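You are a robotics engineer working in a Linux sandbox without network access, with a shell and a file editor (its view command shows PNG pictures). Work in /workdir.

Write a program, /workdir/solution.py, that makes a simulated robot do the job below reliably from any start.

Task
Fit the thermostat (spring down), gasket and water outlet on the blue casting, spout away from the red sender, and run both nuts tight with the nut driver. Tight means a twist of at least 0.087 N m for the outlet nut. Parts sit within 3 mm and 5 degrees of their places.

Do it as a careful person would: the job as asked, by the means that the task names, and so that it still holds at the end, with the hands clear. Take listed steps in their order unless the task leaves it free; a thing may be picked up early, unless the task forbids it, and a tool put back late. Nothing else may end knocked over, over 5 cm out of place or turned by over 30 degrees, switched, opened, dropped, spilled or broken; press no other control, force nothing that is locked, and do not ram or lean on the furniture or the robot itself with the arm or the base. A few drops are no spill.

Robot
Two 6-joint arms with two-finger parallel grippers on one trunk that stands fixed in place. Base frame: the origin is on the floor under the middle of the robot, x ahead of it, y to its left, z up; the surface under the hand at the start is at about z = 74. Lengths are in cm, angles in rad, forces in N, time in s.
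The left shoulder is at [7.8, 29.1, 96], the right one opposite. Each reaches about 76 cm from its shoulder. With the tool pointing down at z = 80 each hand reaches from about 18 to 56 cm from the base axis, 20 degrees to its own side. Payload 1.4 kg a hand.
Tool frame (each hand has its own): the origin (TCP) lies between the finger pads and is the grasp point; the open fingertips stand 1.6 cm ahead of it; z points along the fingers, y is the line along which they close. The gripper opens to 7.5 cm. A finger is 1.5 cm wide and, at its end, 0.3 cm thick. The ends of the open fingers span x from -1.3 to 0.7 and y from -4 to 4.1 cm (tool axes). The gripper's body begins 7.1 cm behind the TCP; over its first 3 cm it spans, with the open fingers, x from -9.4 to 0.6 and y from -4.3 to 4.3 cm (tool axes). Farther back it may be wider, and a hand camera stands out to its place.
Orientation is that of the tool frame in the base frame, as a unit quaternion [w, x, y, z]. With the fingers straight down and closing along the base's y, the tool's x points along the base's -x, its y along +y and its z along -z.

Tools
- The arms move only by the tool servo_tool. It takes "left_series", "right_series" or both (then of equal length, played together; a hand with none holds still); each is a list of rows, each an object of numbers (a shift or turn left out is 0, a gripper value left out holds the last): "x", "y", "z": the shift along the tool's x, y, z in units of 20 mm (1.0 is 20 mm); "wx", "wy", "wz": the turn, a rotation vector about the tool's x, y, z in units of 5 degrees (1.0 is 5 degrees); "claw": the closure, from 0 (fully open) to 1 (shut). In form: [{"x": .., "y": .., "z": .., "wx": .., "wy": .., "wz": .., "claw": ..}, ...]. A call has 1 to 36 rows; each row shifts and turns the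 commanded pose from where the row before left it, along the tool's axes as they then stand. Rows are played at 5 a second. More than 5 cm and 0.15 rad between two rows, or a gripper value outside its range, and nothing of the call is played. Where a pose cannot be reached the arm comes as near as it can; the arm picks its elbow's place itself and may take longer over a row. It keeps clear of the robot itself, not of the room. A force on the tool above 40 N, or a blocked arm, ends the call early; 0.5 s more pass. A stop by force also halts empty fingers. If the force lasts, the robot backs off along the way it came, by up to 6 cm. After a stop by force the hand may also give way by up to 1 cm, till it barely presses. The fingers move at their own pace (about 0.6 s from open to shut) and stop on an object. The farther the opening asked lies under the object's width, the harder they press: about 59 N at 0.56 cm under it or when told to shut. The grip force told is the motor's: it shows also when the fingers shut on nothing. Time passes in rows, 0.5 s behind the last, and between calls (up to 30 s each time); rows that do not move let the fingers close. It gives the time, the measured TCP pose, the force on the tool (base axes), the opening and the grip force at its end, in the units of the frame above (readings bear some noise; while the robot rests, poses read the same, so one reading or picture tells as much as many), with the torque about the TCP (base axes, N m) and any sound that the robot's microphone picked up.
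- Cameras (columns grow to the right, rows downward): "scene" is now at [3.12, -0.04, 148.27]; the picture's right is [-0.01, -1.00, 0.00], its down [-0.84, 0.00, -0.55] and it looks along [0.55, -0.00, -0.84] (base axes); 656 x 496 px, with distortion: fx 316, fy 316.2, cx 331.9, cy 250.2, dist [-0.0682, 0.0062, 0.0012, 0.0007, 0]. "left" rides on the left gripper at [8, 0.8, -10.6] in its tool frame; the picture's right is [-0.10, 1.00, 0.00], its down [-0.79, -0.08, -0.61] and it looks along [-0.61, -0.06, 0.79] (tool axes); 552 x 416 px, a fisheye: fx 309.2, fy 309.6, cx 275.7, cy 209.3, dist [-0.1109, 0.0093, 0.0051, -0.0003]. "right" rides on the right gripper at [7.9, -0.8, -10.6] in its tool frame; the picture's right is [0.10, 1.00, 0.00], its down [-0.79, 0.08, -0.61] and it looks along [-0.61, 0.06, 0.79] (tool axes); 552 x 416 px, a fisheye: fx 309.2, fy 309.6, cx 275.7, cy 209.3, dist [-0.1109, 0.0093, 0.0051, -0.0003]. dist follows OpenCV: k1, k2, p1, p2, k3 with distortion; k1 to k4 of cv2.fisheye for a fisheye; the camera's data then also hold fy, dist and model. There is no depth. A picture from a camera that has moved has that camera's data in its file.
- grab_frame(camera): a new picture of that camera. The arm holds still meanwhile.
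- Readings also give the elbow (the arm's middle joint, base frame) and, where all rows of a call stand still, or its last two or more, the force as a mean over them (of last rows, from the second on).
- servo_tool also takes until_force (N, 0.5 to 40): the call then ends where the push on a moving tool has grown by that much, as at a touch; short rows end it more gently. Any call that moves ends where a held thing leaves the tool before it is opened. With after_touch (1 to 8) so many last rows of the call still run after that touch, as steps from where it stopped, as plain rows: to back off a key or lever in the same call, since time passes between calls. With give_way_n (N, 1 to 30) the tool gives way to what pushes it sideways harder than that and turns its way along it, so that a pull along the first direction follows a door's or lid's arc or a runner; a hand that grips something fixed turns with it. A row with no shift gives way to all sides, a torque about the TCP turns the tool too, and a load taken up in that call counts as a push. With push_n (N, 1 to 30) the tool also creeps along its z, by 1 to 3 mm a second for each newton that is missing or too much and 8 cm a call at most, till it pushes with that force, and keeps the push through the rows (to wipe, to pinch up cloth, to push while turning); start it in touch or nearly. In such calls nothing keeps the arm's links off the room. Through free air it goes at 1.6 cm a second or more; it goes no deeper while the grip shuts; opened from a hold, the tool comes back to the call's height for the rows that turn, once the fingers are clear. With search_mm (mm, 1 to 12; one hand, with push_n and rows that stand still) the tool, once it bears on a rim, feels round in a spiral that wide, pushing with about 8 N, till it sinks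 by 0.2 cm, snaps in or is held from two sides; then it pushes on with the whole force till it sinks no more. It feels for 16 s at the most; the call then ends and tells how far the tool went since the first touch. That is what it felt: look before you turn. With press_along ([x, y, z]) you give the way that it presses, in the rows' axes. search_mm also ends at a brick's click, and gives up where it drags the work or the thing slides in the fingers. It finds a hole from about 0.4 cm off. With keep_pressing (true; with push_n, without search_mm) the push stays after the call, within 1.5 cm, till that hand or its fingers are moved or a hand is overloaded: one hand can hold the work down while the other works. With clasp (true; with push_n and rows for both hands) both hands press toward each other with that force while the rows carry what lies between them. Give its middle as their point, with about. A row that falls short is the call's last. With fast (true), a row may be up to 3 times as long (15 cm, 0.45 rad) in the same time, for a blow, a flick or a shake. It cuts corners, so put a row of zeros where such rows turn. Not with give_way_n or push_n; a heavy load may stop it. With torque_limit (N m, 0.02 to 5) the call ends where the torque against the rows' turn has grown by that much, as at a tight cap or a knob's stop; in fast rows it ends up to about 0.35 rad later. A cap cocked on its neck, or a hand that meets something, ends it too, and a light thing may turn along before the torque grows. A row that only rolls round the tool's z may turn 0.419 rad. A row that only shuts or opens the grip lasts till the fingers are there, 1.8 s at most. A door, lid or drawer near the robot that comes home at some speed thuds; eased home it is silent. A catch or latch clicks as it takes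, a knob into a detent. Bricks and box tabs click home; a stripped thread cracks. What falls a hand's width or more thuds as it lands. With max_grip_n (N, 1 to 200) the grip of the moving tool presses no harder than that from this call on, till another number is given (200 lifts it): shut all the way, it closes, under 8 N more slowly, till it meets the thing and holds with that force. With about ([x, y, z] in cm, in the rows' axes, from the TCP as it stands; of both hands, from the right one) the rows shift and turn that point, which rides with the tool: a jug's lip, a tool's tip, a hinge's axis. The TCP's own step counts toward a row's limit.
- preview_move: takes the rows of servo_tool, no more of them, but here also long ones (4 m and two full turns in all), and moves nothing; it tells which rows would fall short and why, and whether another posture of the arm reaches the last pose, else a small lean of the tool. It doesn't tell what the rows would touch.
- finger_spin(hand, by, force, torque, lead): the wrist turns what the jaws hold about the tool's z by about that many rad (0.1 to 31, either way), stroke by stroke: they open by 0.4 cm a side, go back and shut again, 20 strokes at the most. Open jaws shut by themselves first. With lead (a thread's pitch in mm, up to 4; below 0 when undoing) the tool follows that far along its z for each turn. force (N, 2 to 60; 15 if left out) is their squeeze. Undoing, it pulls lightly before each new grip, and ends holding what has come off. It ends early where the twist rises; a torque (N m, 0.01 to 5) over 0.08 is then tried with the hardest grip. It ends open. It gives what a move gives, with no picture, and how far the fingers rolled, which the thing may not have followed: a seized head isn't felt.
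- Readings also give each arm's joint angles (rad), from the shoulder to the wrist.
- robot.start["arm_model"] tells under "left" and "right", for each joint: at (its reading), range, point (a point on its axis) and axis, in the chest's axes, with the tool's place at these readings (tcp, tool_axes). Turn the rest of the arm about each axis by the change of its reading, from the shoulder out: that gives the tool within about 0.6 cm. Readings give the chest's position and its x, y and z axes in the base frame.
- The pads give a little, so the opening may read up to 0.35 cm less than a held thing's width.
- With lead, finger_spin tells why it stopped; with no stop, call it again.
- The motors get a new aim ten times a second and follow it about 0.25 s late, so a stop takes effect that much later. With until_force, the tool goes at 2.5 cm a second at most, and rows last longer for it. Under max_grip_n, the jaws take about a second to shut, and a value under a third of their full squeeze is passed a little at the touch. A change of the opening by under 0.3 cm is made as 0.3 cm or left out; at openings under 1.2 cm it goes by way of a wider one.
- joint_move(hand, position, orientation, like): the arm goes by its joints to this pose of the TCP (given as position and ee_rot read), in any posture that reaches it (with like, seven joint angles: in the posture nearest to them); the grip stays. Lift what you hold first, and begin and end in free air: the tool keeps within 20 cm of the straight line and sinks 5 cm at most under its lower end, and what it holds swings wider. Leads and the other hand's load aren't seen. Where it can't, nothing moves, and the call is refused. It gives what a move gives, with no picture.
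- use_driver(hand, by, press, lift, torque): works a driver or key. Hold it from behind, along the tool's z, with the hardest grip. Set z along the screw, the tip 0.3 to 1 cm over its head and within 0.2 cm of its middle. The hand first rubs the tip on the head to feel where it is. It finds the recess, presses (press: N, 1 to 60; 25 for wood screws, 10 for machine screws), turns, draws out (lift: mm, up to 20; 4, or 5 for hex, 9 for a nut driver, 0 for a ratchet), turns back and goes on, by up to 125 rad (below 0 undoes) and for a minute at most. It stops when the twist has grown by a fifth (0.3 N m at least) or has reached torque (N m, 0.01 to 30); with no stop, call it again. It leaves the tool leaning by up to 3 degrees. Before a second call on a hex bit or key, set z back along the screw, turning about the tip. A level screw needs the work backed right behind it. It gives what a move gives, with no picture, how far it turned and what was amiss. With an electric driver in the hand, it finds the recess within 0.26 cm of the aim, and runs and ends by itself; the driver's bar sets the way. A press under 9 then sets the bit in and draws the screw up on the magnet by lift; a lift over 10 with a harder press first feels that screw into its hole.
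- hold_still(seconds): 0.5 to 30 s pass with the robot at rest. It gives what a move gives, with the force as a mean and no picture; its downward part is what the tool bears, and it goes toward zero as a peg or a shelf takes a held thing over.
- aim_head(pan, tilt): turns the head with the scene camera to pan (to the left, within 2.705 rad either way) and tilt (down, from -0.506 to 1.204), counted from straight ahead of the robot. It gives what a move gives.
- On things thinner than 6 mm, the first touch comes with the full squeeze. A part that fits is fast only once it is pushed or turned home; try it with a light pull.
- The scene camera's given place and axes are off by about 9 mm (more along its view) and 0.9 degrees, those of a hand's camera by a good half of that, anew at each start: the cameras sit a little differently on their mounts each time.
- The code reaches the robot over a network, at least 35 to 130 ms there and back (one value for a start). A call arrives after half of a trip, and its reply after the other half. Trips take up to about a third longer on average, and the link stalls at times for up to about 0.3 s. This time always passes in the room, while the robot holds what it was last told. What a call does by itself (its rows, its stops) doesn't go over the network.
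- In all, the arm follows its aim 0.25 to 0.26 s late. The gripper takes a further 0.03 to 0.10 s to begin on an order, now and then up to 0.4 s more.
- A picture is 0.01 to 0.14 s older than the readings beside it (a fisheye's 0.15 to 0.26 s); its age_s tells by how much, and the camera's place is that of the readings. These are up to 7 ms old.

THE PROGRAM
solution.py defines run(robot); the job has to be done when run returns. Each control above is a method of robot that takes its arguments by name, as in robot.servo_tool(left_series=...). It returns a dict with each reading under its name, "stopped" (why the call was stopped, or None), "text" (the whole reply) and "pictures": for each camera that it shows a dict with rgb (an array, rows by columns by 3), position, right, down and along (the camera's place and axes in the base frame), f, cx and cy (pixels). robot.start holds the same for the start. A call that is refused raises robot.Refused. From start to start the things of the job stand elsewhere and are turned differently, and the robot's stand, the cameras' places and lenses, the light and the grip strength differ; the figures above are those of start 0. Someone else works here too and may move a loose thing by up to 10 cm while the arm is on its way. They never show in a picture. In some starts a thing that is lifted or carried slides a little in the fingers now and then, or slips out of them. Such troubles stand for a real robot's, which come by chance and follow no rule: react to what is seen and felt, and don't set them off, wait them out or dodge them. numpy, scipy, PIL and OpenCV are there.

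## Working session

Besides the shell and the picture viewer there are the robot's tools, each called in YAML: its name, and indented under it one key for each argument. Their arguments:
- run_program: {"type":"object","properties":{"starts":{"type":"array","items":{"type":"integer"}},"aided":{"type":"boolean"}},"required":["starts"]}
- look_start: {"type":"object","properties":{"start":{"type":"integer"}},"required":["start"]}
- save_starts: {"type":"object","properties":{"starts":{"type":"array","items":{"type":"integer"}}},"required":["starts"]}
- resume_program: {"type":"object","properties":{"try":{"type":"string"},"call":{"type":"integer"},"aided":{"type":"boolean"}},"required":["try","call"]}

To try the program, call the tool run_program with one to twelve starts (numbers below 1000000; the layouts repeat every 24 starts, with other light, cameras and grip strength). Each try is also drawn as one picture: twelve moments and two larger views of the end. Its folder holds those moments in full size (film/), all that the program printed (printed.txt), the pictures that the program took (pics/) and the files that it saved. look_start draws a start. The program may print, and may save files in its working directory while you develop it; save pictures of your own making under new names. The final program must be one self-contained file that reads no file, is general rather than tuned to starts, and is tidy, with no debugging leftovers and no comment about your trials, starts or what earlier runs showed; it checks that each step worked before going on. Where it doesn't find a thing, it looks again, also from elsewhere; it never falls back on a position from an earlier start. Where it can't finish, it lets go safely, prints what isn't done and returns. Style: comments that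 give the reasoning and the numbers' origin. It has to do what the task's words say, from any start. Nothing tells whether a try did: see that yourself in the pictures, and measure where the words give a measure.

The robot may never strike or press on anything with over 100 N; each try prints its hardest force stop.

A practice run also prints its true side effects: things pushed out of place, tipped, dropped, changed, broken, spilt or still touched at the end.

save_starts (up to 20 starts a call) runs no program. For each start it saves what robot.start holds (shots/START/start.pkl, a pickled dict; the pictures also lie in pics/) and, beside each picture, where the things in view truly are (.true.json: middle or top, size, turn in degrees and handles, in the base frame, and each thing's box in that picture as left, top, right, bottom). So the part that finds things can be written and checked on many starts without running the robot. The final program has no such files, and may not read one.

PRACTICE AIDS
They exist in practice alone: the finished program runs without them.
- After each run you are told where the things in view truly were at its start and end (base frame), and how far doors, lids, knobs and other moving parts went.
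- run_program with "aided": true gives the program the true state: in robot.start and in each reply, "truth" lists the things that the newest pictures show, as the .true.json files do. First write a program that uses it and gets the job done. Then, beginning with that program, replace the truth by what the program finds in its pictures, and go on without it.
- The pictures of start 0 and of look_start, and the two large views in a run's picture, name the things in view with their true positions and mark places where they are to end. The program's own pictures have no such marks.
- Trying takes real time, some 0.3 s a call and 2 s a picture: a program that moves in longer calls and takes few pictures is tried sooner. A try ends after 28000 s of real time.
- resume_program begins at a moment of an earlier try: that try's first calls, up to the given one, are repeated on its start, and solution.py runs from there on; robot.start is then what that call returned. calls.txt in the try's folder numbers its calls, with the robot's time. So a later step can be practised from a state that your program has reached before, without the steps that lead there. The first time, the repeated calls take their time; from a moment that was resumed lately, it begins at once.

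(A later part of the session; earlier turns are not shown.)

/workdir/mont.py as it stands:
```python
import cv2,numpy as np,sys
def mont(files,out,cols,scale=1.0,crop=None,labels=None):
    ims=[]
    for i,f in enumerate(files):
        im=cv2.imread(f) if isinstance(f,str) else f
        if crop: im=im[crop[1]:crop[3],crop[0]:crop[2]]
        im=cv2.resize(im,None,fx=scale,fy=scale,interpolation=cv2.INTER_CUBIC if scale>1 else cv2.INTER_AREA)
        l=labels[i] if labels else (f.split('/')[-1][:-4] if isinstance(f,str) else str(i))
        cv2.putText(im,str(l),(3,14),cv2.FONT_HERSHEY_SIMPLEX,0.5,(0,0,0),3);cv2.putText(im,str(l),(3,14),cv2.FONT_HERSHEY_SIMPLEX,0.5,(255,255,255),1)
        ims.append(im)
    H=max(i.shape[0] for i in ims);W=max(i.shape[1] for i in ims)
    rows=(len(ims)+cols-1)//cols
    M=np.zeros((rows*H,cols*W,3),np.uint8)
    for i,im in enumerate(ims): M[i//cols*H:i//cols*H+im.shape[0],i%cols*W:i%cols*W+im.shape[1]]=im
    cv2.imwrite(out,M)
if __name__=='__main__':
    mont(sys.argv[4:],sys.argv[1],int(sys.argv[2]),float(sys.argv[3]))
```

run_program:
  starts: [136,137,138,139,140,141,142,143,144,145,146,147]

```text
start 136: the program ran to its end; ended at 1150 s after 396 calls; force stops 0; side effects: none; picture: runs/068_start136/film.png
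truly, at the start (base frame, cm): brass wax thermostat middle [35.0, 0.3, 75.8], turned -89.0 degrees; outlet gasket middle [56.0, 19.0, 76.4], turned -90.0 degrees; water outlet middle [62.5, -10.4, 79.2], turned -81.0 degrees; outlet nut middle [37.7, -19.1, 74.4], turned -133.0 degrees; outlet nut middle [44.6, -16.0, 75.9], turned 104.0 degrees; stubby nut driver middle [46.0, -32.0, 80.4], turned -90.0 degrees; water jacket casting middle [48.6, -2.0, 79.0], turned -90.0 degrees; thermostat parts board middle [54.5, -3.0, 76.2], turned -90.0 degrees
truly, at the end (base frame, cm): brass wax thermostat middle [49.5, -3.0, 80.1], turned -105.0 degrees; outlet gasket middle [49.5, -3.0, 81.1], turned -91.0 degrees; water outlet middle [50.9, -2.9, 84.9], turned -90.0 degrees; outlet nut middle [49.6, 1.6, 82.3], turned -161.0 degrees; outlet nut middle [49.5, -7.6, 82.3], turned 37.0 degrees; stubby nut driver middle [46.0, -32.0, 80.4], turned -146.0 degrees
DONE

start 137: the program ran to its end; ended at 1220 s after 435 calls; force stops 0; side effects: none; picture: runs/068_start137/film.png
truly, at the start (base frame, cm): brass wax thermostat middle [46.9, 21.3, 77.3], turned 104.0 degrees; outlet gasket middle [56.0, 19.0, 76.4], turned -90.0 degrees; water outlet middle [57.8, -23.3, 79.2], turned 144.0 degrees; outlet nut middle [36.0, -24.3, 74.4], turned 104.0 degrees; outlet nut middle [38.6, -2.9, 74.4], turned -25.0 degrees; stubby nut driver middle [46.0, -32.0, 80.4], turned -90.0 degrees; water jacket casting middle [48.6, -2.0, 79.0], turned -90.0 degrees; thermostat parts board middle [54.5, -3.0, 76.2], turned -90.0 degrees
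truly, at the end (base frame, cm): outlet gasket middle [49.6, -3.0, 81.1], turned -90.0 degrees; water outlet middle [50.9, -3.1, 84.9], turned -90.0 degrees; outlet nut middle [49.5, -7.6, 82.3], turned 95.0 degrees; outlet nut middle [49.6, 1.6, 82.3], turned -14.0 degrees; stubby nut driver middle [46.0, -32.0, 80.4], turned -89.0 degrees
Trying again, since the left arm was stopped: stopped in row 10 (left hand): the held thing left the tool; the commanded pose is now the measured one.
DONE

start 138: the program ran to its end; ended at 1164 s after 408 calls; force stops 0; side effects: none; picture: runs/068_start138/film.png
truly, at the start (base frame, cm): brass wax thermostat middle [35.9, -10.9, 75.9], turned -135.0 degrees; outlet gasket middle [56.0, 24.0, 76.4], turned -90.0 degrees; water outlet middle [61.8, -0.4, 79.2], turned -72.0 degrees; outlet nut middle [44.0, -17.4, 75.9], turned 82.0 degrees; outlet nut middle [42.7, -21.2, 75.9], turned 94.0 degrees; stubby nut driver middle [46.0, -27.0, 80.4], turned -90.0 degrees; water jacket casting middle [48.7, 3.0, 79.0], turned -90.0 degrees; thermostat parts board middle [54.5, 2.0, 76.2], turned -90.0 degrees
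truly, at the end (base frame, cm): outlet gasket middle [49.4, 2.1, 81.1], turned -90.0 degrees; water outlet middle [50.8, 2.1, 84.9], turned -90.0 degrees; outlet nut middle [49.5, 6.7, 82.3], turned 79.0 degrees; outlet nut middle [49.5, -2.5, 82.3], turned 96.0 degrees; stubby nut driver middle [46.0, -27.0, 80.4], turned -150.0 degrees
DONE

start 139: the program ran to its end; ended at 1240 s after 428 calls; force stops 0; side effects: none; picture: runs/068_start139/film.png
truly, at the start (base frame, cm): brass wax thermostat middle [35.1, 11.0, 75.8], turned 113.0 degrees; outlet gasket middle [56.0, 29.0, 76.4], turned -90.0 degrees; water outlet middle [56.5, -15.7, 79.2], turned 40.0 degrees; outlet nut middle [38.4, 22.6, 74.4], turned -70.0 degrees; outlet nut middle [46.2, -16.5, 75.9], turned -25.0 degrees; water jacket casting middle [48.7, 8.0, 79.0], turned -90.0 degrees; stubby nut driver middle [46.0, -22.0, 80.4], turned -90.0 degrees; thermostat parts board middle [54.5, 7.0, 76.2], turned -90.0 degrees
truly, at the end (base frame, cm): outlet gasket middle [49.6, 7.0, 81.1], turned -91.0 degrees; water outlet middle [50.8, 7.0, 84.9], turned -90.0 degrees; outlet nut middle [49.5, 2.4, 82.3], turned 11.0 degrees; stubby nut driver middle [46.0, -22.0, 80.4], turned -137.0 degrees
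DONE

start 140: the program ran to its end; ended at 1393 s after 508 calls; force stops 0; side effects: none; picture: runs/068_start140/film.png
truly, at the start (base frame, cm): brass wax thermostat middle [36.6, 10.5, 75.8], turned 115.0 degrees; outlet gasket middle [56.0, 19.0, 76.4], turned -90.0 degrees; water outlet middle [53.6, -19.7, 79.2], turned 73.0 degrees; outlet nut middle [44.7, -14.3, 75.9], turned -132.0 degrees; outlet nut middle [39.0, -1.2, 74.5], turned 91.0 degrees; stubby nut driver middle [46.0, -32.0, 80.4], turned -90.0 degrees; water jacket casting middle [48.6, -2.0, 79.0], turned -90.0 degrees; thermostat parts board middle [54.5, -3.0, 76.2], turned -90.0 degrees
truly, at the end (base frame, cm): outlet gasket middle [49.5, -3.0, 81.1], turned -90.0 degrees; water outlet middle [50.8, -3.0, 84.9], turned -90.0 degrees; outlet nut middle [49.5, -7.6, 82.3], turned -171.0 degrees; outlet nut middle [49.6, 1.6, 82.3], turned 20.0 degrees; stubby nut driver middle [45.9, -32.0, 80.4], turned 144.0 degrees
Trying again, since the left arm was stopped: stopped in row 23 (left hand): the held thing left the tool; the commanded pose is now the measured one.
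Trying again, since a nut is not down on the flange.
DONE

start 141: the program ran to its end; ended at 1231 s after 437 calls; force stops 0; side effects: none; picture: runs/068_start141/film.png
truly, at the start (base frame, cm): brass wax thermostat middle [35.1, 2.9, 75.8], turned 165.0 degrees; outlet gasket middle [56.0, 24.0, 76.4], turned -90.0 degrees; water outlet middle [61.1, -14.3, 79.2], turned -105.0 degrees; outlet nut middle [36.0, 10.2, 74.4], turned -161.0 degrees; outlet nut middle [39.0, 12.8, 74.5], turned 90.0 degrees; water jacket casting middle [48.7, 3.0, 79.0], turned -90.0 degrees; stubby nut driver middle [46.0, -27.0, 80.4], turned -90.0 degrees; thermostat parts board middle [54.5, 2.0, 76.2], turned -90.0 degrees
truly, at the end (base frame, cm): outlet gasket middle [49.6, 2.0, 81.1], turned -90.0 degrees; water outlet middle [50.9, 2.0, 84.9], turned -89.0 degrees; outlet nut middle [49.6, 6.6, 82.3], turned 158.0 degrees; outlet nut middle [49.5, -2.6, 82.3], turned 95.0 degrees; stubby nut driver middle [46.1, -27.0, 80.4], turned -78.0 degrees
DONE

start 142: the program ran to its end; ended at 1199 s after 432 calls; force stops 0; side effects: none; picture: runs/068_start142/film.png
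truly, at the start (base frame, cm): brass wax thermostat middle [37.1, -0.6, 75.8], turned 88.0 degrees; outlet gasket middle [56.0, 14.0, 76.4], turned -90.0 degrees; water outlet middle [62.9, -23.3, 79.2], turned -21.0 degrees; outlet nut middle [35.3, -6.5, 74.4], turned 98.0 degrees; outlet nut middle [40.9, -9.8, 75.9], turned -136.0 degrees; stubby nut driver middle [46.0, -37.0, 80.4], turned -90.0 degrees; water jacket casting middle [48.6, -7.0, 79.0], turned -90.0 degrees; thermostat parts board middle [54.5, -8.0, 76.2], turned -90.0 degrees
truly, at the end (base frame, cm): outlet gasket middle [49.6, -7.9, 81.1], turned -90.0 degrees; water outlet middle [50.8, -8.0, 84.9], turned -91.0 degrees; outlet nut middle [49.6, -3.4, 82.3], turned 68.0 degrees; outlet nut middle [49.5, -12.6, 82.3], turned -154.0 degrees; stubby nut driver middle [46.0, -37.0, 80.4], turned -158.0 degrees
Trying again, since the right arm was stopped: stopped in row 5 (right hand): the held thing left the tool; the commanded pose is now the measured one.
Trying again, since the left arm was stopped: stopped in row 6 (left hand): the held thing left the tool; the commanded pose is now the measured one.
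DONE

start 143: the program ran to its end; ended at 1304 s after 470 calls; force stops 0; side effects: none; picture: runs/068_start143/film.png
truly, at the start (base frame, cm): brass wax thermostat middle [41.4, 20.6, 77.4], turned -113.0 degrees; outlet gasket middle [56.0, 24.0, 76.4], turned -90.0 degrees; water outlet middle [58.0, -17.7, 79.2], turned 127.0 degrees; outlet nut middle [39.6, 0.3, 75.9], turned 37.0 degrees; outlet nut middle [38.7, -3.5, 74.4], turned -23.0 degrees; stubby nut driver middle [46.0, -27.0, 80.4], turned -90.0 degrees; water jacket casting middle [48.7, 3.0, 79.0], turned -90.0 degrees; thermostat parts board middle [54.5, 2.0, 76.2], turned -90.0 degrees
truly, at the end (base frame, cm): outlet gasket middle [49.5, 2.1, 81.1], turned -90.0 degrees; water outlet middle [50.9, 2.1, 84.9], turned -90.0 degrees; outlet nut middle [49.5, -2.6, 82.3], turned -14.0 degrees; outlet nut middle [49.6, 6.6, 82.3], turned -15.0 degrees; stubby nut driver middle [46.0, -27.0, 80.4], turned -87.0 degrees
Trying again, since the nut can't be made out in the hand.
Trying again, since the nut can't be made out in the hand.
DONE

start 144: the program ran to its end; ended at 1244 s after 425 calls; force stops 0; side effects: none; picture: runs/068_start144/film.png
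truly, at the start (base frame, cm): brass wax thermostat middle [42.0, 14.5, 75.8], turned -161.0 degrees; outlet gasket middle [61.0, 34.0, 76.4], turned -90.0 degrees; water outlet middle [61.4, -8.0, 79.2], turned -90.0 degrees; outlet nut middle [42.5, -4.1, 74.4], turned -63.0 degrees; outlet nut middle [46.8, -15.0, 75.9], turned 66.0 degrees; stubby nut driver middle [51.0, -17.0, 80.4], turned -90.0 degrees
truly, at the end (base frame, cm): outlet gasket middle [54.5, 12.0, 81.1], turned -90.0 degrees; water outlet middle [55.8, 12.0, 84.9], turned -90.0 degrees; outlet nut middle [54.5, 7.4, 82.3], turned -11.0 degrees; outlet nut middle [54.6, 16.6, 82.3], turned 21.0 degrees; stubby nut driver middle [51.0, -17.0, 80.4], turned -131.0 degrees
Trying again, since the left arm was stopped: stopped in row 5 (left hand): the held thing left the tool; the commanded pose is now the measured one.
DONE

start 145: the program ran to its end; ended at 1179 s after 418 calls; force stops 0; side effects: none; picture: runs/068_start145/film.png
truly, at the start (base frame, cm): brass wax thermostat middle [35.1, -0.3, 75.9], turned -2.0 degrees; outlet gasket middle [56.0, 24.0, 76.4], turned -90.0 degrees; water outlet middle [62.8, 5.7, 79.2], turned -14.0 degrees; outlet nut middle [37.5, -21.1, 74.4], turned -41.0 degrees; outlet nut middle [40.3, -24.9, 75.9], turned -156.0 degrees; stubby nut driver middle [46.0, -27.0, 80.4], turned -90.0 degrees; water jacket casting middle [48.7, 3.0, 79.0], turned -90.0 degrees; thermostat parts board middle [54.5, 2.0, 76.2], turned -90.0 degrees
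truly, at the end (base frame, cm): outlet gasket middle [49.5, 2.1, 81.1], turned -90.0 degrees; water outlet middle [50.8, 2.1, 84.9], turned -90.0 degrees; outlet nut middle [49.5, 6.6, 82.3], turned -39.0 degrees; outlet nut middle [49.5, -2.6, 82.3], turned 168.0 degrees; stubby nut driver middle [46.0, -27.0, 80.4], turned -145.0 degrees
DONE

start 146: the program crashed; ended at 13 s after 10 calls; force stops 0; side effects: none; picture: runs/068_start146/film.png
truly, at the start (base frame, cm): brass wax thermostat middle [35.2, -0.1, 75.8], turned 169.0 degrees; outlet gasket middle [56.0, 24.0, 76.4], turned -90.0 degrees; water outlet middle [59.9, -16.4, 79.2], turned -99.0 degrees; outlet nut middle [37.6, 5.0, 74.4], turned 54.0 degrees; outlet nut middle [40.8, -15.0, 75.9], turned 28.0 degrees; water jacket casting middle [48.7, 3.0, 79.0], turned -90.0 degrees; thermostat parts board middle [54.5, 2.0, 76.2], turned -90.0 degrees; stubby nut driver middle [46.0, -27.0, 80.4], turned -90.0 degrees
truly, at the end (base frame, cm): brass wax thermostat middle [35.2, -0.1, 75.8], turned 169.0 degrees; outlet gasket middle [56.0, 24.0, 76.4], turned -90.0 degrees; water outlet middle [59.9, -16.4, 79.2], turned -99.0 degrees; outlet nut middle [37.6, 5.0, 74.4], turned 54.0 degrees; outlet nut middle [40.8, -15.0, 75.9], turned 28.0 degrees; stubby nut driver middle [46.0, -27.0, 80.4], turned -90.0 degrees
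Traceback (most recent call last):
  File "solution.py", line 2198, in run
    dev_run(robot)
    ~~~~~~~^^^^^^^
  File "solution.py", line 2180, in dev_run
    job = Job(robot); job.find_board()
                      ~~~~~~~~~~~~~~^^
  File "solution.py", line 1277, in find_board
    raise Failed('the blue casting was not found')
<run_path>.Failed: the blue casting was not found

start 147: the program ran to its end; ended at 1214 s after 421 calls; force stops 0; side effects: none; picture: runs/068_start147/film.png
truly, at the start (base frame, cm): brass wax thermostat middle [38.2, 24.3, 75.8], turned 94.0 degrees; outlet gasket middle [56.0, 24.0, 76.4], turned -90.0 degrees; water outlet middle [56.6, -20.7, 79.2], turned 71.0 degrees; outlet nut middle [37.7, 8.0, 74.4], turned -149.0 degrees; outlet nut middle [38.2, 5.3, 74.4], turned -157.0 degrees; stubby nut driver middle [46.0, -27.0, 80.4], turned -90.0 degrees; water jacket casting middle [48.7, 3.0, 79.0], turned -90.0 degrees; thermostat parts board middle [54.5, 2.0, 76.2], turned -90.0 degrees
truly, at the end (base frame, cm): outlet gasket middle [49.6, 2.0, 81.1], turned -91.0 degrees; water outlet middle [50.8, 2.1, 84.9], turned -91.0 degrees; outlet nut middle [49.5, 6.6, 82.3], turned 140.0 degrees; outlet nut middle [49.5, -2.6, 82.3], turned 170.0 degrees; stubby nut driver middle [46.0, -27.0, 80.4], turned -137.0 degrees
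DONE
```

```bash
cd /workdir; ls runs/068_start146/pics; python mont.py m.png 2 1.0 $(ls runs/068_start146/pics/*scene.png | tail -4)
```

```text
000_left.json
000_left.png
000_right.json
000_right.png
000_scene.json
000_scene.png
005_scene.json
005_scene.png
007_scene.json
007_scene.png
009_scene.json
009_scene.png
011_scene.json
011_scene.png
```

View /workdir/m.png

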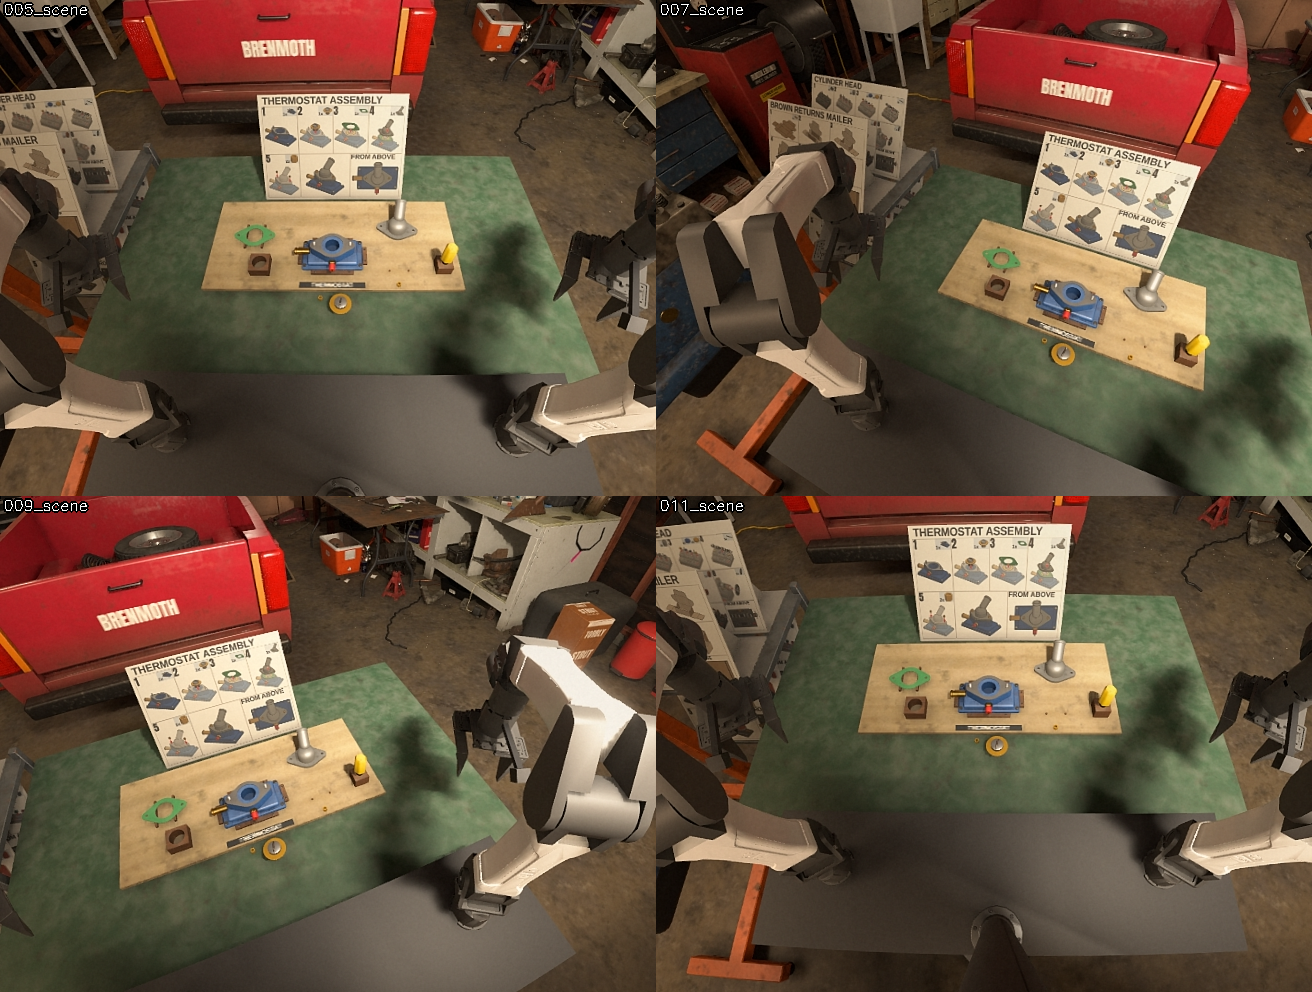

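```bash
cd /workdir; cat src/20_vision.py
```

```text
# ---------------------------------------------------------------- shapes

def ring(radius, z=0.0, n=24, start=0.0):
    a = start + np.arange(n) * 2 * np.pi / n
    return np.c_[radius * np.cos(a), radius * np.sin(a), np.full(n, float(z))]


def lathe(profile, n=24, start=0.0):
    """Corner points of a body of revolution; the profile lists (radius, z)."""
    return np.vstack([ring(r, z, n, start) for r, z in profile])


def box(xs, ys, zs):
    return np.array([[x, y, z] for x in xs for y in ys for z in zs], float)


def spaced(line, step):
    """Evenly spaced points along a polyline, with their directions."""
    legs = np.diff(line, axis=0)
    ends = np.r_[0, np.cumsum(np.linalg.norm(legs, axis=1))]
    n = max(1, round(ends[-1] / step))
    s = (np.arange(n) + 0.5) * ends[-1] / n
    i = np.searchsorted(ends, s) - 1
    return line[i] + unit(legs[i]) * (s - ends[i])[:, None], unit(legs[i])


class Shape:
    """Convex solids, which hide things and are in the way, and the edges by which a camera knows them."""

    def __init__(self, step=0.15):
        self.step = step
        self.solids = []                  # (planes, middle, radius, corners)
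        self.edges = np.zeros((0, 18))    # point, direction, two face normals, outward, sharp, paint, solid

    def _note(self, points, along, a, b, out, sharp, paint, solid):
        n = len(points)
        columns = [np.broadcast_to(c, (n, 3)) for c in (points, along, a, b, out)]
        self.edges = np.vstack([self.edges, np.column_stack(columns + [np.broadcast_to(c, n) for c in (sharp, paint, solid)])])

    def solid(self, corners, paint=None, creases=False, step=None):
        """Add a convex solid. With a paint its outline is looked for, with creases its sharp edges too."""
        hull = ConvexHull(corners)
        corners = hull.points
        middle = (corners.min(0) + corners.max(0)) / 2
        planes = hull.equations[np.unique(hull.equations.round(4), axis=0, return_index=True)[1]]
        self.solids.append((planes, middle, np.linalg.norm(corners - middle, axis=1).max(), corners[hull.vertices]))
        if paint is not None:
            face, side = np.nonzero(hull.neighbors > np.arange(len(hull.simplices))[:, None])
            a, b = hull.equations[face, :3], hull.equations[hull.neighbors[face, side], :3]
            start, end = corners[hull.simplices[face, (side + 1) % 3]], corners[hull.simplices[face, (side + 2) % 3]]
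            cos = (a * b).sum(1)
            count = np.where(cos < 0.99999, np.maximum(1, np.linalg.norm(end - start, axis=1) // (step or self.step)), 0).astype(int)
            i = np.repeat(np.arange(len(count)), count)
            s = (np.arange(len(i)) - np.repeat(np.cumsum(count) - count, count) + 0.5) / count[i]
            self._note(start[i] + (end - start)[i] * s[:, None], unit(end - start)[i], a[i], b[i], unit(a + b)[i],
                       creases & (cos[i] < 0.7), paint, len(self.solids) - 1)
        return self

    def line(self, points, normal, paint=0, closed=True, flip=False):
        """Add an edge drawn on the last solid's face; the paint lies to its left, or with flip to its right."""
        points = np.asarray(points, float)
        p, along = spaced(np.vstack([points, points[:1]]) if closed else points, self.step)
        self._note(p, along, normal, normal, np.cross(along, normal) * (-1 if flip else 1), True, paint, len(self.solids) - 1)
        return self

    def placed(self, t):
        moved = Shape(self.step)
        rot, p = t[:3, :3], t[:3, 3]
        for planes, middle, radius, corners in self.solids:
            normals = planes[:, :3] @ rot.T
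            moved.solids.append((np.c_[normals, planes[:, 3] - normals @ p], apply(t, middle), radius, apply(t, corners)))
        moved.edges = self.edges.copy()
        moved.edges[:, :15] = (self.edges[:, :15].reshape(-1, 3) @ rot.T).reshape(-1, 15)
        moved.edges[:, :3] += p
        return moved

    def __add__(self, other):
        both = Shape(self.step)
        both.solids = self.solids + other.solids
        both.edges = np.vstack([self.edges, other.edges])
        both.edges[len(self.edges):, 17] += len(self.solids)
        return both

    def of_paint(self, paint):
        part = Shape()
        part.solids = [self.solids[int(i)] for i in np.unique(self.edges[self.edges[:, 16] == paint, 17])]
        return part

    def outline(self, eye):
        """The edges that face an eye: outlines, and sharp edges seen from both sides."""
        e = self.edges
        look = unit(eye - e[:, :3])
        a, b = (e[:, 6:9] * look).sum(1), (e[:, 9:12] * look).sum(1)
        rim = (a > 0) != (b > 0)
        keep = rim | ((e[:, 15] > 0) & (np.minimum(a, b) > 0.12))
        e = e[keep]
        e[~rim[keep] & (a != b)[keep], 16] = ANY         # a crease has the same paint on both sides
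        return e

    def hides(self, points, eye, owner=None, margin=-0.03):
        """Which points have a solid (grown by the margin) between them and the eye."""
        hidden = np.zeros(len(points), bool)
        rays = points - eye
        length = np.linalg.norm(rays, axis=1) + 1e-9
        for k, (planes, middle, radius, _) in enumerate(self.solids):
            nearest = np.clip(rays @ (middle - eye) / length ** 2, 0, 1)
            near = ~hidden & (np.linalg.norm(eye + rays * nearest[:, None] - middle, axis=1) < radius + margin)
            if owner is not None:
                near &= owner != k
            if near.any():
                outside, rate = planes[:, :3] @ eye + planes[:, 3] - margin, rays[near] @ planes[:, :3].T
                s = -outside / np.where(rate == 0, 1e-12, rate)
                hidden[near] = np.where(rate < 0, s, 0).max(1).clip(0) < np.where(rate >= 0, s, 1).min(1).clip(None, 1)
        return hidden

    def clearance(self, points, limit=7.0):
        """For each point, about how far it is outside all solids (negative inside), up to a limit."""
        flat = np.reshape(points, (-1, 3))
        least = np.full(len(flat), limit)
        low, high = flat.min(0) - limit, flat.max(0) + limit
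        for planes, _, _, corners in self.solids:
            a, b = corners.min(0), corners.max(0)
            if (a < high).all() and (b > low).all():
                off = np.linalg.norm(np.maximum(0, np.maximum(a - flat, flat - b)), axis=1)
                near = np.flatnonzero(off < least.clip(1e-9))
                depth = (flat[near] @ planes[:, :3].T + planes[:, 3]).max(1)
                least[near] = np.minimum(least[near], np.where(off[near] > 0, np.maximum(depth, off[near]), depth))
        return least.reshape(np.shape(points)[:-1])


# ---------------------------------------------------------------- pictures

def sample(image, uv):
    """Bilinear look-up at any array of pixel places."""
    flat = np.nan_to_num(uv).reshape(-1, 2).astype(np.float32)
    grid = np.vstack([flat, np.zeros((1024 - len(flat) % 1024, 2), np.float32)]).reshape(-1, 1024, 2)
    values = cv2.remap(image, grid, None, cv2.INTER_LINEAR, borderMode=cv2.BORDER_REPLICATE)
    return values.reshape((-1,) + image.shape[2:])[:len(flat)].reshape(uv.shape[:-1] + image.shape[2:])


def ramp(x, low, high):
    return np.clip((x - low) / (high - low), 0, 1)


def unbleached(rgb):
    """The cameras wash out bright colours; with this curve the wood has one hue from shade to full light."""
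    return rgb / (1 - rgb / 400)


ANY, WOOD, BLUE, GREEN, BRASS, GREY, BROWN, RED, DARK = range(9)


class View:
    """A picture with its lens, the camera's pose and whatever stands in front of it."""

    def __init__(self, picture):
        self.rgb = picture['rgb'].astype(np.float32)
        axes = np.c_[picture['right'], picture['down'], picture['along']]
        self.told = frame(picture['position'], Rotation.from_matrix(axes).as_matrix())
        self.pose = self.told
        self.focal = np.array([picture['f'], picture.get('fy', picture['f'])])
        self.middle = np.array([picture['cx'], picture['cy']])
        self.dist = np.array(picture.get('dist', np.zeros(5)), float)
        self.fisheye = picture.get('model') == 'fisheye'
        self.screen = Shape()             # the own hand, in the camera's frame
        self.balance = np.ones(3, np.float32)
        self.maps = {}
        self.fit, self.strange = None, False      # how the scenery fits, and whether it is plainly elsewhere

    @property
    def eye(self):
        return self.pose[:3, 3]

    @cached_property
    def slopes(self):
        """How the brightness changes to the right and downward, as a share of itself."""
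        light = cv2.GaussianBlur(np.log(self.rgb.mean(2) + 10), (0, 0), 1)
        return np.dstack([cv2.Sobel(light, -1, 1, 0), cv2.Sobel(light, -1, 0, 1)])

    def paint(self, paint, blur=0.0):
        """How much each pixel looks like a paint (0 to 1). Colours are told by hue alone, so shade doesn't matter."""
        if not self.maps:
            r, g, b = cv2.split(unbleached(cv2.GaussianBlur(self.rgb, (0, 0), 0.6)) * self.balance)
            total = r + g + b + 8
            warm, yellow = (r - g) / total, (g - b) / total
            # The limits lie midway between the things' (warm, yellow): wood (0.09, 0.14), mat (-0.08, 0.11),
            # outlet (0.01, 0.05), brass (0.2, 0.27), gasket (-0.23, 0.25), casting (-0.11, -0.2), blocks (0.16, 0.11).
            self.maps = {(p, 0.0): m.astype(np.float32) for p, m in {
                WOOD: ramp(warm, -0.04, 0.01) * ramp(warm, 0.19, 0.15) * ramp(yellow, 0.05, 0.09) * ramp(yellow, 0.25, 0.2),
                BLUE: ramp(yellow, -0.02, -0.08),
                GREEN: ramp(warm, -0.11, -0.17) * ramp(yellow, 0.14, 0.2),
                BRASS: ramp(yellow, 0.175, 0.23) * ramp(warm, 0.02, 0.09),
                GREY: ramp(yellow, 0.11, 0.075) * ramp(yellow, -0.05, 0.0) * ramp(abs(warm - 0.03), 0.085, 0.05),
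                BROWN: ramp(warm, 0.11, 0.14) * ramp(warm, 0.35, 0.28) * ramp(yellow, 0.18, 0.14),
                RED: ramp(warm, 0.25, 0.35),
                DARK: ramp(total / cv2.dilate(total, np.ones((15, 15))), 0.7, 0.4)}.items()}
        if (paint, blur) not in self.maps:
            self.maps[paint, blur] = cv2.GaussianBlur(self.maps[paint, 0.0], (0, 0), blur)
        return self.maps[paint, blur]

    def cast(self, wood):
        """The gains that take out the camera's colour cast, given points that show bare wood; None if too few do."""
        colours = sample(self.rgb, self.pixels(wood[self.shows(wood)]))
        # Near white the colours are clipped and tell nothing.
        colours = unbleached(colours[(colours[:, 0] > 1.12 * colours[:, 2]) & (colours[:, 0] < 210)]) + 1
        if len(colours) > 40:
            return [0.44, 0.35, 0.21] / np.median(colours / colours.sum(1, keepdims=True), axis=0)
        return None

    def lens(self, p):
        k = self.dist
        if self.fisheye:
            r = np.hypot(p[..., 0], p[..., 1]) + 1e-12
            t = np.arctan2(r, p[..., 2])
            bent = t * np.polyval([k[3], k[2], k[1], k[0], 1], t * t)
            return p[..., :2] * (bent / r)[..., None] * self.focal + self.middle
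        x, y = (np.clip(p[..., i] / np.maximum(p[..., 2], 1e-3), -1.6, 1.6) for i in (0, 1))
        r2 = x * x + y * y
        g = 1 + r2 * (k[0] + r2 * (k[1] + r2 * k[4]))
        return np.stack([x * g + 2 * k[2] * x * y + k[3] * (r2 + 2 * x * x),
                         y * g + k[2] * (r2 + 2 * y * y) + 2 * k[3] * x * y], -1) * self.focal + self.middle

    def pixels(self, points):
        return self.lens((np.asarray(points, float) - self.eye) @ self.pose[:3, :3])

    def rays(self, uv):
        """Unit rays through pixels, by iterating the lens."""
        want = (np.reshape(uv, (-1, 2)) - self.middle) / self.focal
        guess = want.copy()
        for _ in range(20):
            r = np.linalg.norm(guess, axis=1, keepdims=True) + 1e-12
            ray = np.c_[guess * np.sin(r) / r, np.cos(r)] if self.fisheye else unit(np.c_[guess, np.ones(len(guess))])
            guess += want - (self.lens(ray) - self.middle) / self.focal
        return ray @ self.pose[:3, :3].T

    def on_level(self, uv, z):
        rays = self.rays(uv)
        return self.eye + rays * ((z - self.eye[2]) / np.minimum(rays[:, 2], -1e-3))[:, None]

    def inside(self, uv, border=4):
        # A fisheye's picture is a disc of 0.93 focal lengths in radius.
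        within = (uv > border).all(-1) & (uv < np.array(self.rgb.shape[1::-1]) - 1 - border).all(-1)
        return within & (np.linalg.norm((uv - self.middle) / self.focal, axis=-1) < (0.9 if self.fisheye else 1.3))

    def shows(self, points, others=None):
        """Which points are in the picture and not behind the own hand or the other things."""
        points = np.reshape(points, (-1, 3))
        seen = self.inside(self.pixels(points)) & ~self.screen.hides(apply(inv(self.pose), points), np.zeros(3), margin=0.08)
        return seen if others is None else seen & ~others.hides(points, self.eye)

    def patches(self, paint, size, others):
        """The middles (px) of the patches of a paint that are about `size` cm wide or more, but for known things."""
        cell = 0.15 if size < 1 else 0.3
        grid = np.stack(np.meshgrid(np.arange(-28, 21, cell), np.arange(-46, 46, cell), [-5.0]), -1)[:, :, 0]
        uv = self.pixels(grid)
        mask = (sample(self.paint(paint), uv) > 0.5) & self.inside(uv)
        mask[mask] = ~(others.hides(grid[mask], self.eye, margin=0.35)
                       | self.screen.hides(apply(inv(self.pose), grid[mask]), np.zeros(3), margin=0.3))

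        def disc(width):
            return cv2.getStructuringElement(cv2.MORPH_ELLIPSE, (int(width / cell) | 1,) * 2)

        # Rings are closed up, except by the grey of the outlet, which has none and whose hue also shows in specks.
        mask = cv2.morphologyEx(mask.astype(np.uint8), cv2.MORPH_CLOSE, disc(0.3 if paint == GREY else 1.8 * size))
        count, labels, stats, _ = cv2.connectedComponentsWithStats(cv2.morphologyEx(mask, cv2.MORPH_OPEN, disc(0.7 * size)))
        return [uv[labels == i].mean(0) for i in range(1, count) if stats[i, 4] * cell ** 2 < 25 * size ** 2]

    def edges_of(self, shape, t, others=None, cell=3.0):
        """The edges of a shape at pose t that this picture should show, about one per cell of pixels."""
        eye = apply(inv(t), self.eye)
        e = shape.outline(eye)
        uv = self.pixels(apply(t, e[:, :3]))
        keep = np.flatnonzero(self.inside(uv))
        e = e[keep[np.unique((uv[keep] // cell) @ [1, 1000], return_index=True)[1]]]
        e = e[~shape.hides(e[:, :3], eye, e[:, 17])]
        return e[self.shows(apply(t, e[:, :3]), others)]

    def normals(self, edges, t):
        """Where edges fall in the picture, and their outward normals there."""
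        p = apply(t, edges[:, :3])
        uv = self.pixels(p)
        along = unit(self.pixels(p + 0.01 * edges[:, 3:6] @ t[:3, :3].T) - uv)
        normal = np.c_[along[:, 1], -along[:, 0]]
        out = self.pixels(p + 0.01 * edges[:, 12:15] @ t[:3, :3].T) - uv
        return uv, normal * np.where((normal * out).sum(1) < 0, -1, 1)[:, None]

    def steps(self, uv, normal, paints, reach):
        """The strongest steps in colour along each normal: their offsets (px) and strengths."""
        s = np.arange(-np.ceil(reach) - 1, np.ceil(reach) + 1.1, 0.5)
        along = np.c_[-normal[:, 1], normal[:, 0]][:, None]
        places = uv[:, None] + s[:, None] * normal[:, None]
        profile = sum(sample(self.rgb, places + k * along) for k in (-0.8, 0, 0.8)) / 3
        slope = np.linalg.norm(profile[:, 2:] - profile[:, :-2], axis=2)
        a, b, c = slope[:, :-2], slope[:, 1:-1], slope[:, 2:]
        offset = s[2:-2] + 0.25 * (a - c) / np.minimum(a - 2 * b + c, -1e-6)
        # Below 3 grey levels a pixel a step is grain; beyond some 20 it is no surer for being stronger.
        strength = np.where((b >= a) & (b > c), ramp(b, 2.5, 6) * (0.4 + 0.6 * b / (b + 12)), 0)
        for paint in np.unique(paints[paints != ANY]):
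            like = sample(self.paint(int(paint)), places[paints == paint])
            like = np.pad(like, ((0, 0), (2, 2)), 'edge')
            strength[paints == paint] *= 0.3 + 0.7 * ramp(like[:, :-8] - like[:, 8:], 0, 0.4)
        best = np.argsort(-strength, axis=1)[:, :3 if reach < 5 else 5]
        return np.take_along_axis(offset, best, 1), np.take_along_axis(strength, best, 1)


class Fit:
    """A pose found by edges: its change x from the guess, the covariance of x, and the share of edges met."""

    def __init__(self, pose, x, cov, share, count, painted):
        self.pose, self.x, self.cov, self.share, self.count = pose, x, cov, share, count
        # Right fits meet 0.7 to 0.95 of their edges and have the paint inside; grain alone meets up to 0.45.
        self.merit = share * ramp(painted, 0.1, 0.4) * ramp(count, 8, 25)


def covariance(spread):
    return (np.diag(np.square(spread)) if np.ndim(spread) == 1 else spread) + 1e-10 * np.eye(6)


def fit_edges(shape, guess, views, prior, others=None, start=None, widest=6.0, weigh=None):
    """Slide a shape's edges onto the pictures' edges. The pose is guess @ screw(x), with x ~ N(0, prior)."""
    prior = covariance(prior)
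    stiff = np.linalg.inv(prior)
    x = np.zeros(6) if start is None else np.array(start, float)
    cov, share, count, painted = prior, 0.0, 0, []
    reaches = [r for r in (14, 9, 6, 4, 3, 2) if r <= widest] + [2, 1.5]
    for k, reach in enumerate(reaches):
        t = guess @ screw(x)
        if k in (0, len(reaches) - 3):
            edges = [v.edges_of(shape, t, others) for v in views]
        nudged = [guess @ screw(x + 1e-4 * d) for d in np.eye(6)]
        jac, offsets, strengths, weights, painted = [], [], [], [], []
        for v, e in zip(views, edges):
            if len(e):
                uv, normal = v.normals(e, t)
                jac.append(np.stack([((v.pixels(apply(n, e[:, :3])) - uv) * normal).sum(1) * 1e4 for n in nudged], 1))
                offset, strength = v.steps(uv, normal, e[:, 16], reach)
                offsets.append(offset)
                strengths.append(strength)
                weights.append(np.ones(len(e)) if weigh is None else weigh(e))
                if k == len(reaches) - 1:
                    for paint in set(e[:, 16]) - {ANY}:
                        inside = np.array([uv - 1.5 * normal, uv - 3 * normal])[:, e[:, 16] == paint]
                        painted += list(sample(v.paint(int(paint)), inside).max(0))
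        if not jac:
            break
        jac, offsets, strengths, weights = (np.concatenate(a) for a in (jac, offsets, strengths, weights))
        dx = np.zeros(6)
        for width in np.geomspace(0.6 * reach, max(0.3 * reach, 0.55), 4):
            # Each edge point is shared among its candidate steps and the chance that none is right.
            match = strengths * np.exp(-0.5 * ((offsets - (jac @ dx)[:, None]) / width) ** 2)
            total = match.sum(1)
            aim = (match * offsets).sum(1) / (total + 1e-9)
            # Neighbouring points err alike, so each counts as a reading with an error of 1.2 px.
            w = weights * total / (total + 0.15) / max(1.2, width) ** 2
            info = jac.T @ (jac * w[:, None])
            cov = np.linalg.inv(info + stiff)
            dx = cov @ (jac.T @ (w * aim) - stiff @ x)
        x = x + dx
        met = (strengths * np.exp(-0.5 * ((offsets - (jac @ dx)[:, None]) / 0.7) ** 2)).max(1)
        share, count = np.average(ramp(met, 0.05, 0.45), weights=weights + 1e-9), len(met)
    return Fit(guess @ screw(x), x, cov, share, count, np.mean(painted) if painted else 1.0)


def search_paint(shape, guess, views, prior, others=None):
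    """Draw many poses from the prior and close in on those whose outline has the right colours on its inside.

    Returns the best change x from the guess (see fit_edges) and its score, from 0 to 1."""
    root = np.linalg.cholesky(covariance(prior))
    parts = []
    for v in views:
        e = v.edges_of(shape, guess, others)
        e = e[e[:, 16] != ANY]
        e = e[::len(e) // 400 + 1]
        if len(e):
            uv, normal = v.normals(e, guess)
            rate = np.stack([(v.pixels(apply(guess @ screw(1e-3 * d), e[:, :3])) - uv) * 1e3 for d in root.T])
            parts += [(v, int(p), uv[i], normal[i], rate[:, i]) for p in np.unique(e[:, 16]) for i in [e[:, 16] == p]]
    if not parts:
        return np.zeros(6), 0.0
    reach = np.sqrt(np.median(np.concatenate([(rate ** 2).sum((0, 2)) for *_, rate in parts])))
    size = np.sqrt(np.concatenate([uv for _, _, uv, *_ in parts]).var(0).sum())
    dice = np.random.default_rng(0)
    z, spread = np.zeros((1, 6)), 1.3
    while True:
        z = np.vstack([z, z[dice.integers(len(z), size=1500)] + spread * dice.normal(size=(1500, 6))])
        blur = float(np.clip(round(min(0.3 * reach * spread, 0.3 * size)), 1, 10))
        score = 0
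        for v, paint, uv, normal, rate in parts:
            places = uv + np.tensordot(z, rate, 1)
            colour = v.paint(paint, blur)
            score += (sample(colour, places - 1.5 * blur * normal) - sample(colour, places + 1.5 * blur * normal)).sum(1)
        score = score / sum(len(uv) for _, _, uv, *_ in parts)
        best = np.argsort(-score + 0.003 * (z * z).sum(1))[:20]
        z, spread = z[best], 0.6 * spread
        if reach * spread < 1.0:
            return root @ z[0], score[best[0]]


def search_edges(shape, guess, view, shifts, others=None):
    """Of many shifts of a guess, the one that best lays its edges on slopes of brightness; returns a score and the pose."""
    e = view.edges_of(shape, guess, others, 4.0)
    if len(e) < 8:
        return 0.0, guess
    uv = view.pixels(apply(guess, e[:, :3]) + shifts[:, None])
    across = abs((sample(view.slopes, uv) * view.normals(e, guess)[1]).sum(2))
    score = (np.minimum(across, 0.8) * view.inside(uv)).mean(1)
    return score.max(), frame(shifts[score.argmax()]) @ guess


def locate(shape, guess, views, prior, others=None, weigh=None, draws=6):
    """Fit edges from several beginnings, since parallel edges a few pixels apart can trap a single fit."""
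    prior = covariance(prior)
    starts = [None, search_paint(shape, guess, views, prior, others)[0]]
    starts += list(np.random.default_rng(1).multivariate_normal(np.zeros(6), prior, draws))
    fits = [fit_edges(shape, guess, views, prior, others, x, 4, weigh) for x in starts]
    most = max(f.count for f in fits)
    return max(fits, key=lambda f: f.share * min(f.count, 0.8 * most) - 0.3 * f.x @ np.linalg.solve(prior, f.x))


def sweep(shape, guess, view, paint, reach):
    """Slide a guess over the table to where its outline best encloses the paint; returns a score and the pose."""
    e = shape.outline(apply(inv(guess), view.eye))
    e = e[e[:, 16] == paint]
    e = e[::len(e) // 120 + 1]
    e = e[~shape.hides(e[:, :3], apply(inv(guess), view.eye), e[:, 17])]
    if not len(e):
        return 0.0, guess
    uv, normal = view.normals(e, guess)
    rate = np.stack([view.pixels(apply(guess, e[:, :3]) + 0.1 * d) - uv for d in (X, Y)]) * 10
    steps = np.linspace(-reach, reach, 15)
    shifts = np.stack(np.meshgrid(steps, steps), -1).reshape(-1, 2)
    blur = float(np.clip(round(abs(rate).mean() * reach / 5), 1, 6))
    places, colour = uv + np.tensordot(shifts, rate, 1), view.paint(paint, blur)
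    score = (sample(colour, places - 1.5 * blur * normal) - sample(colour, places + 1.5 * blur * normal)).mean(1)
    return score.max(), shift(*shifts[score.argmax()], 0) @ guess
```

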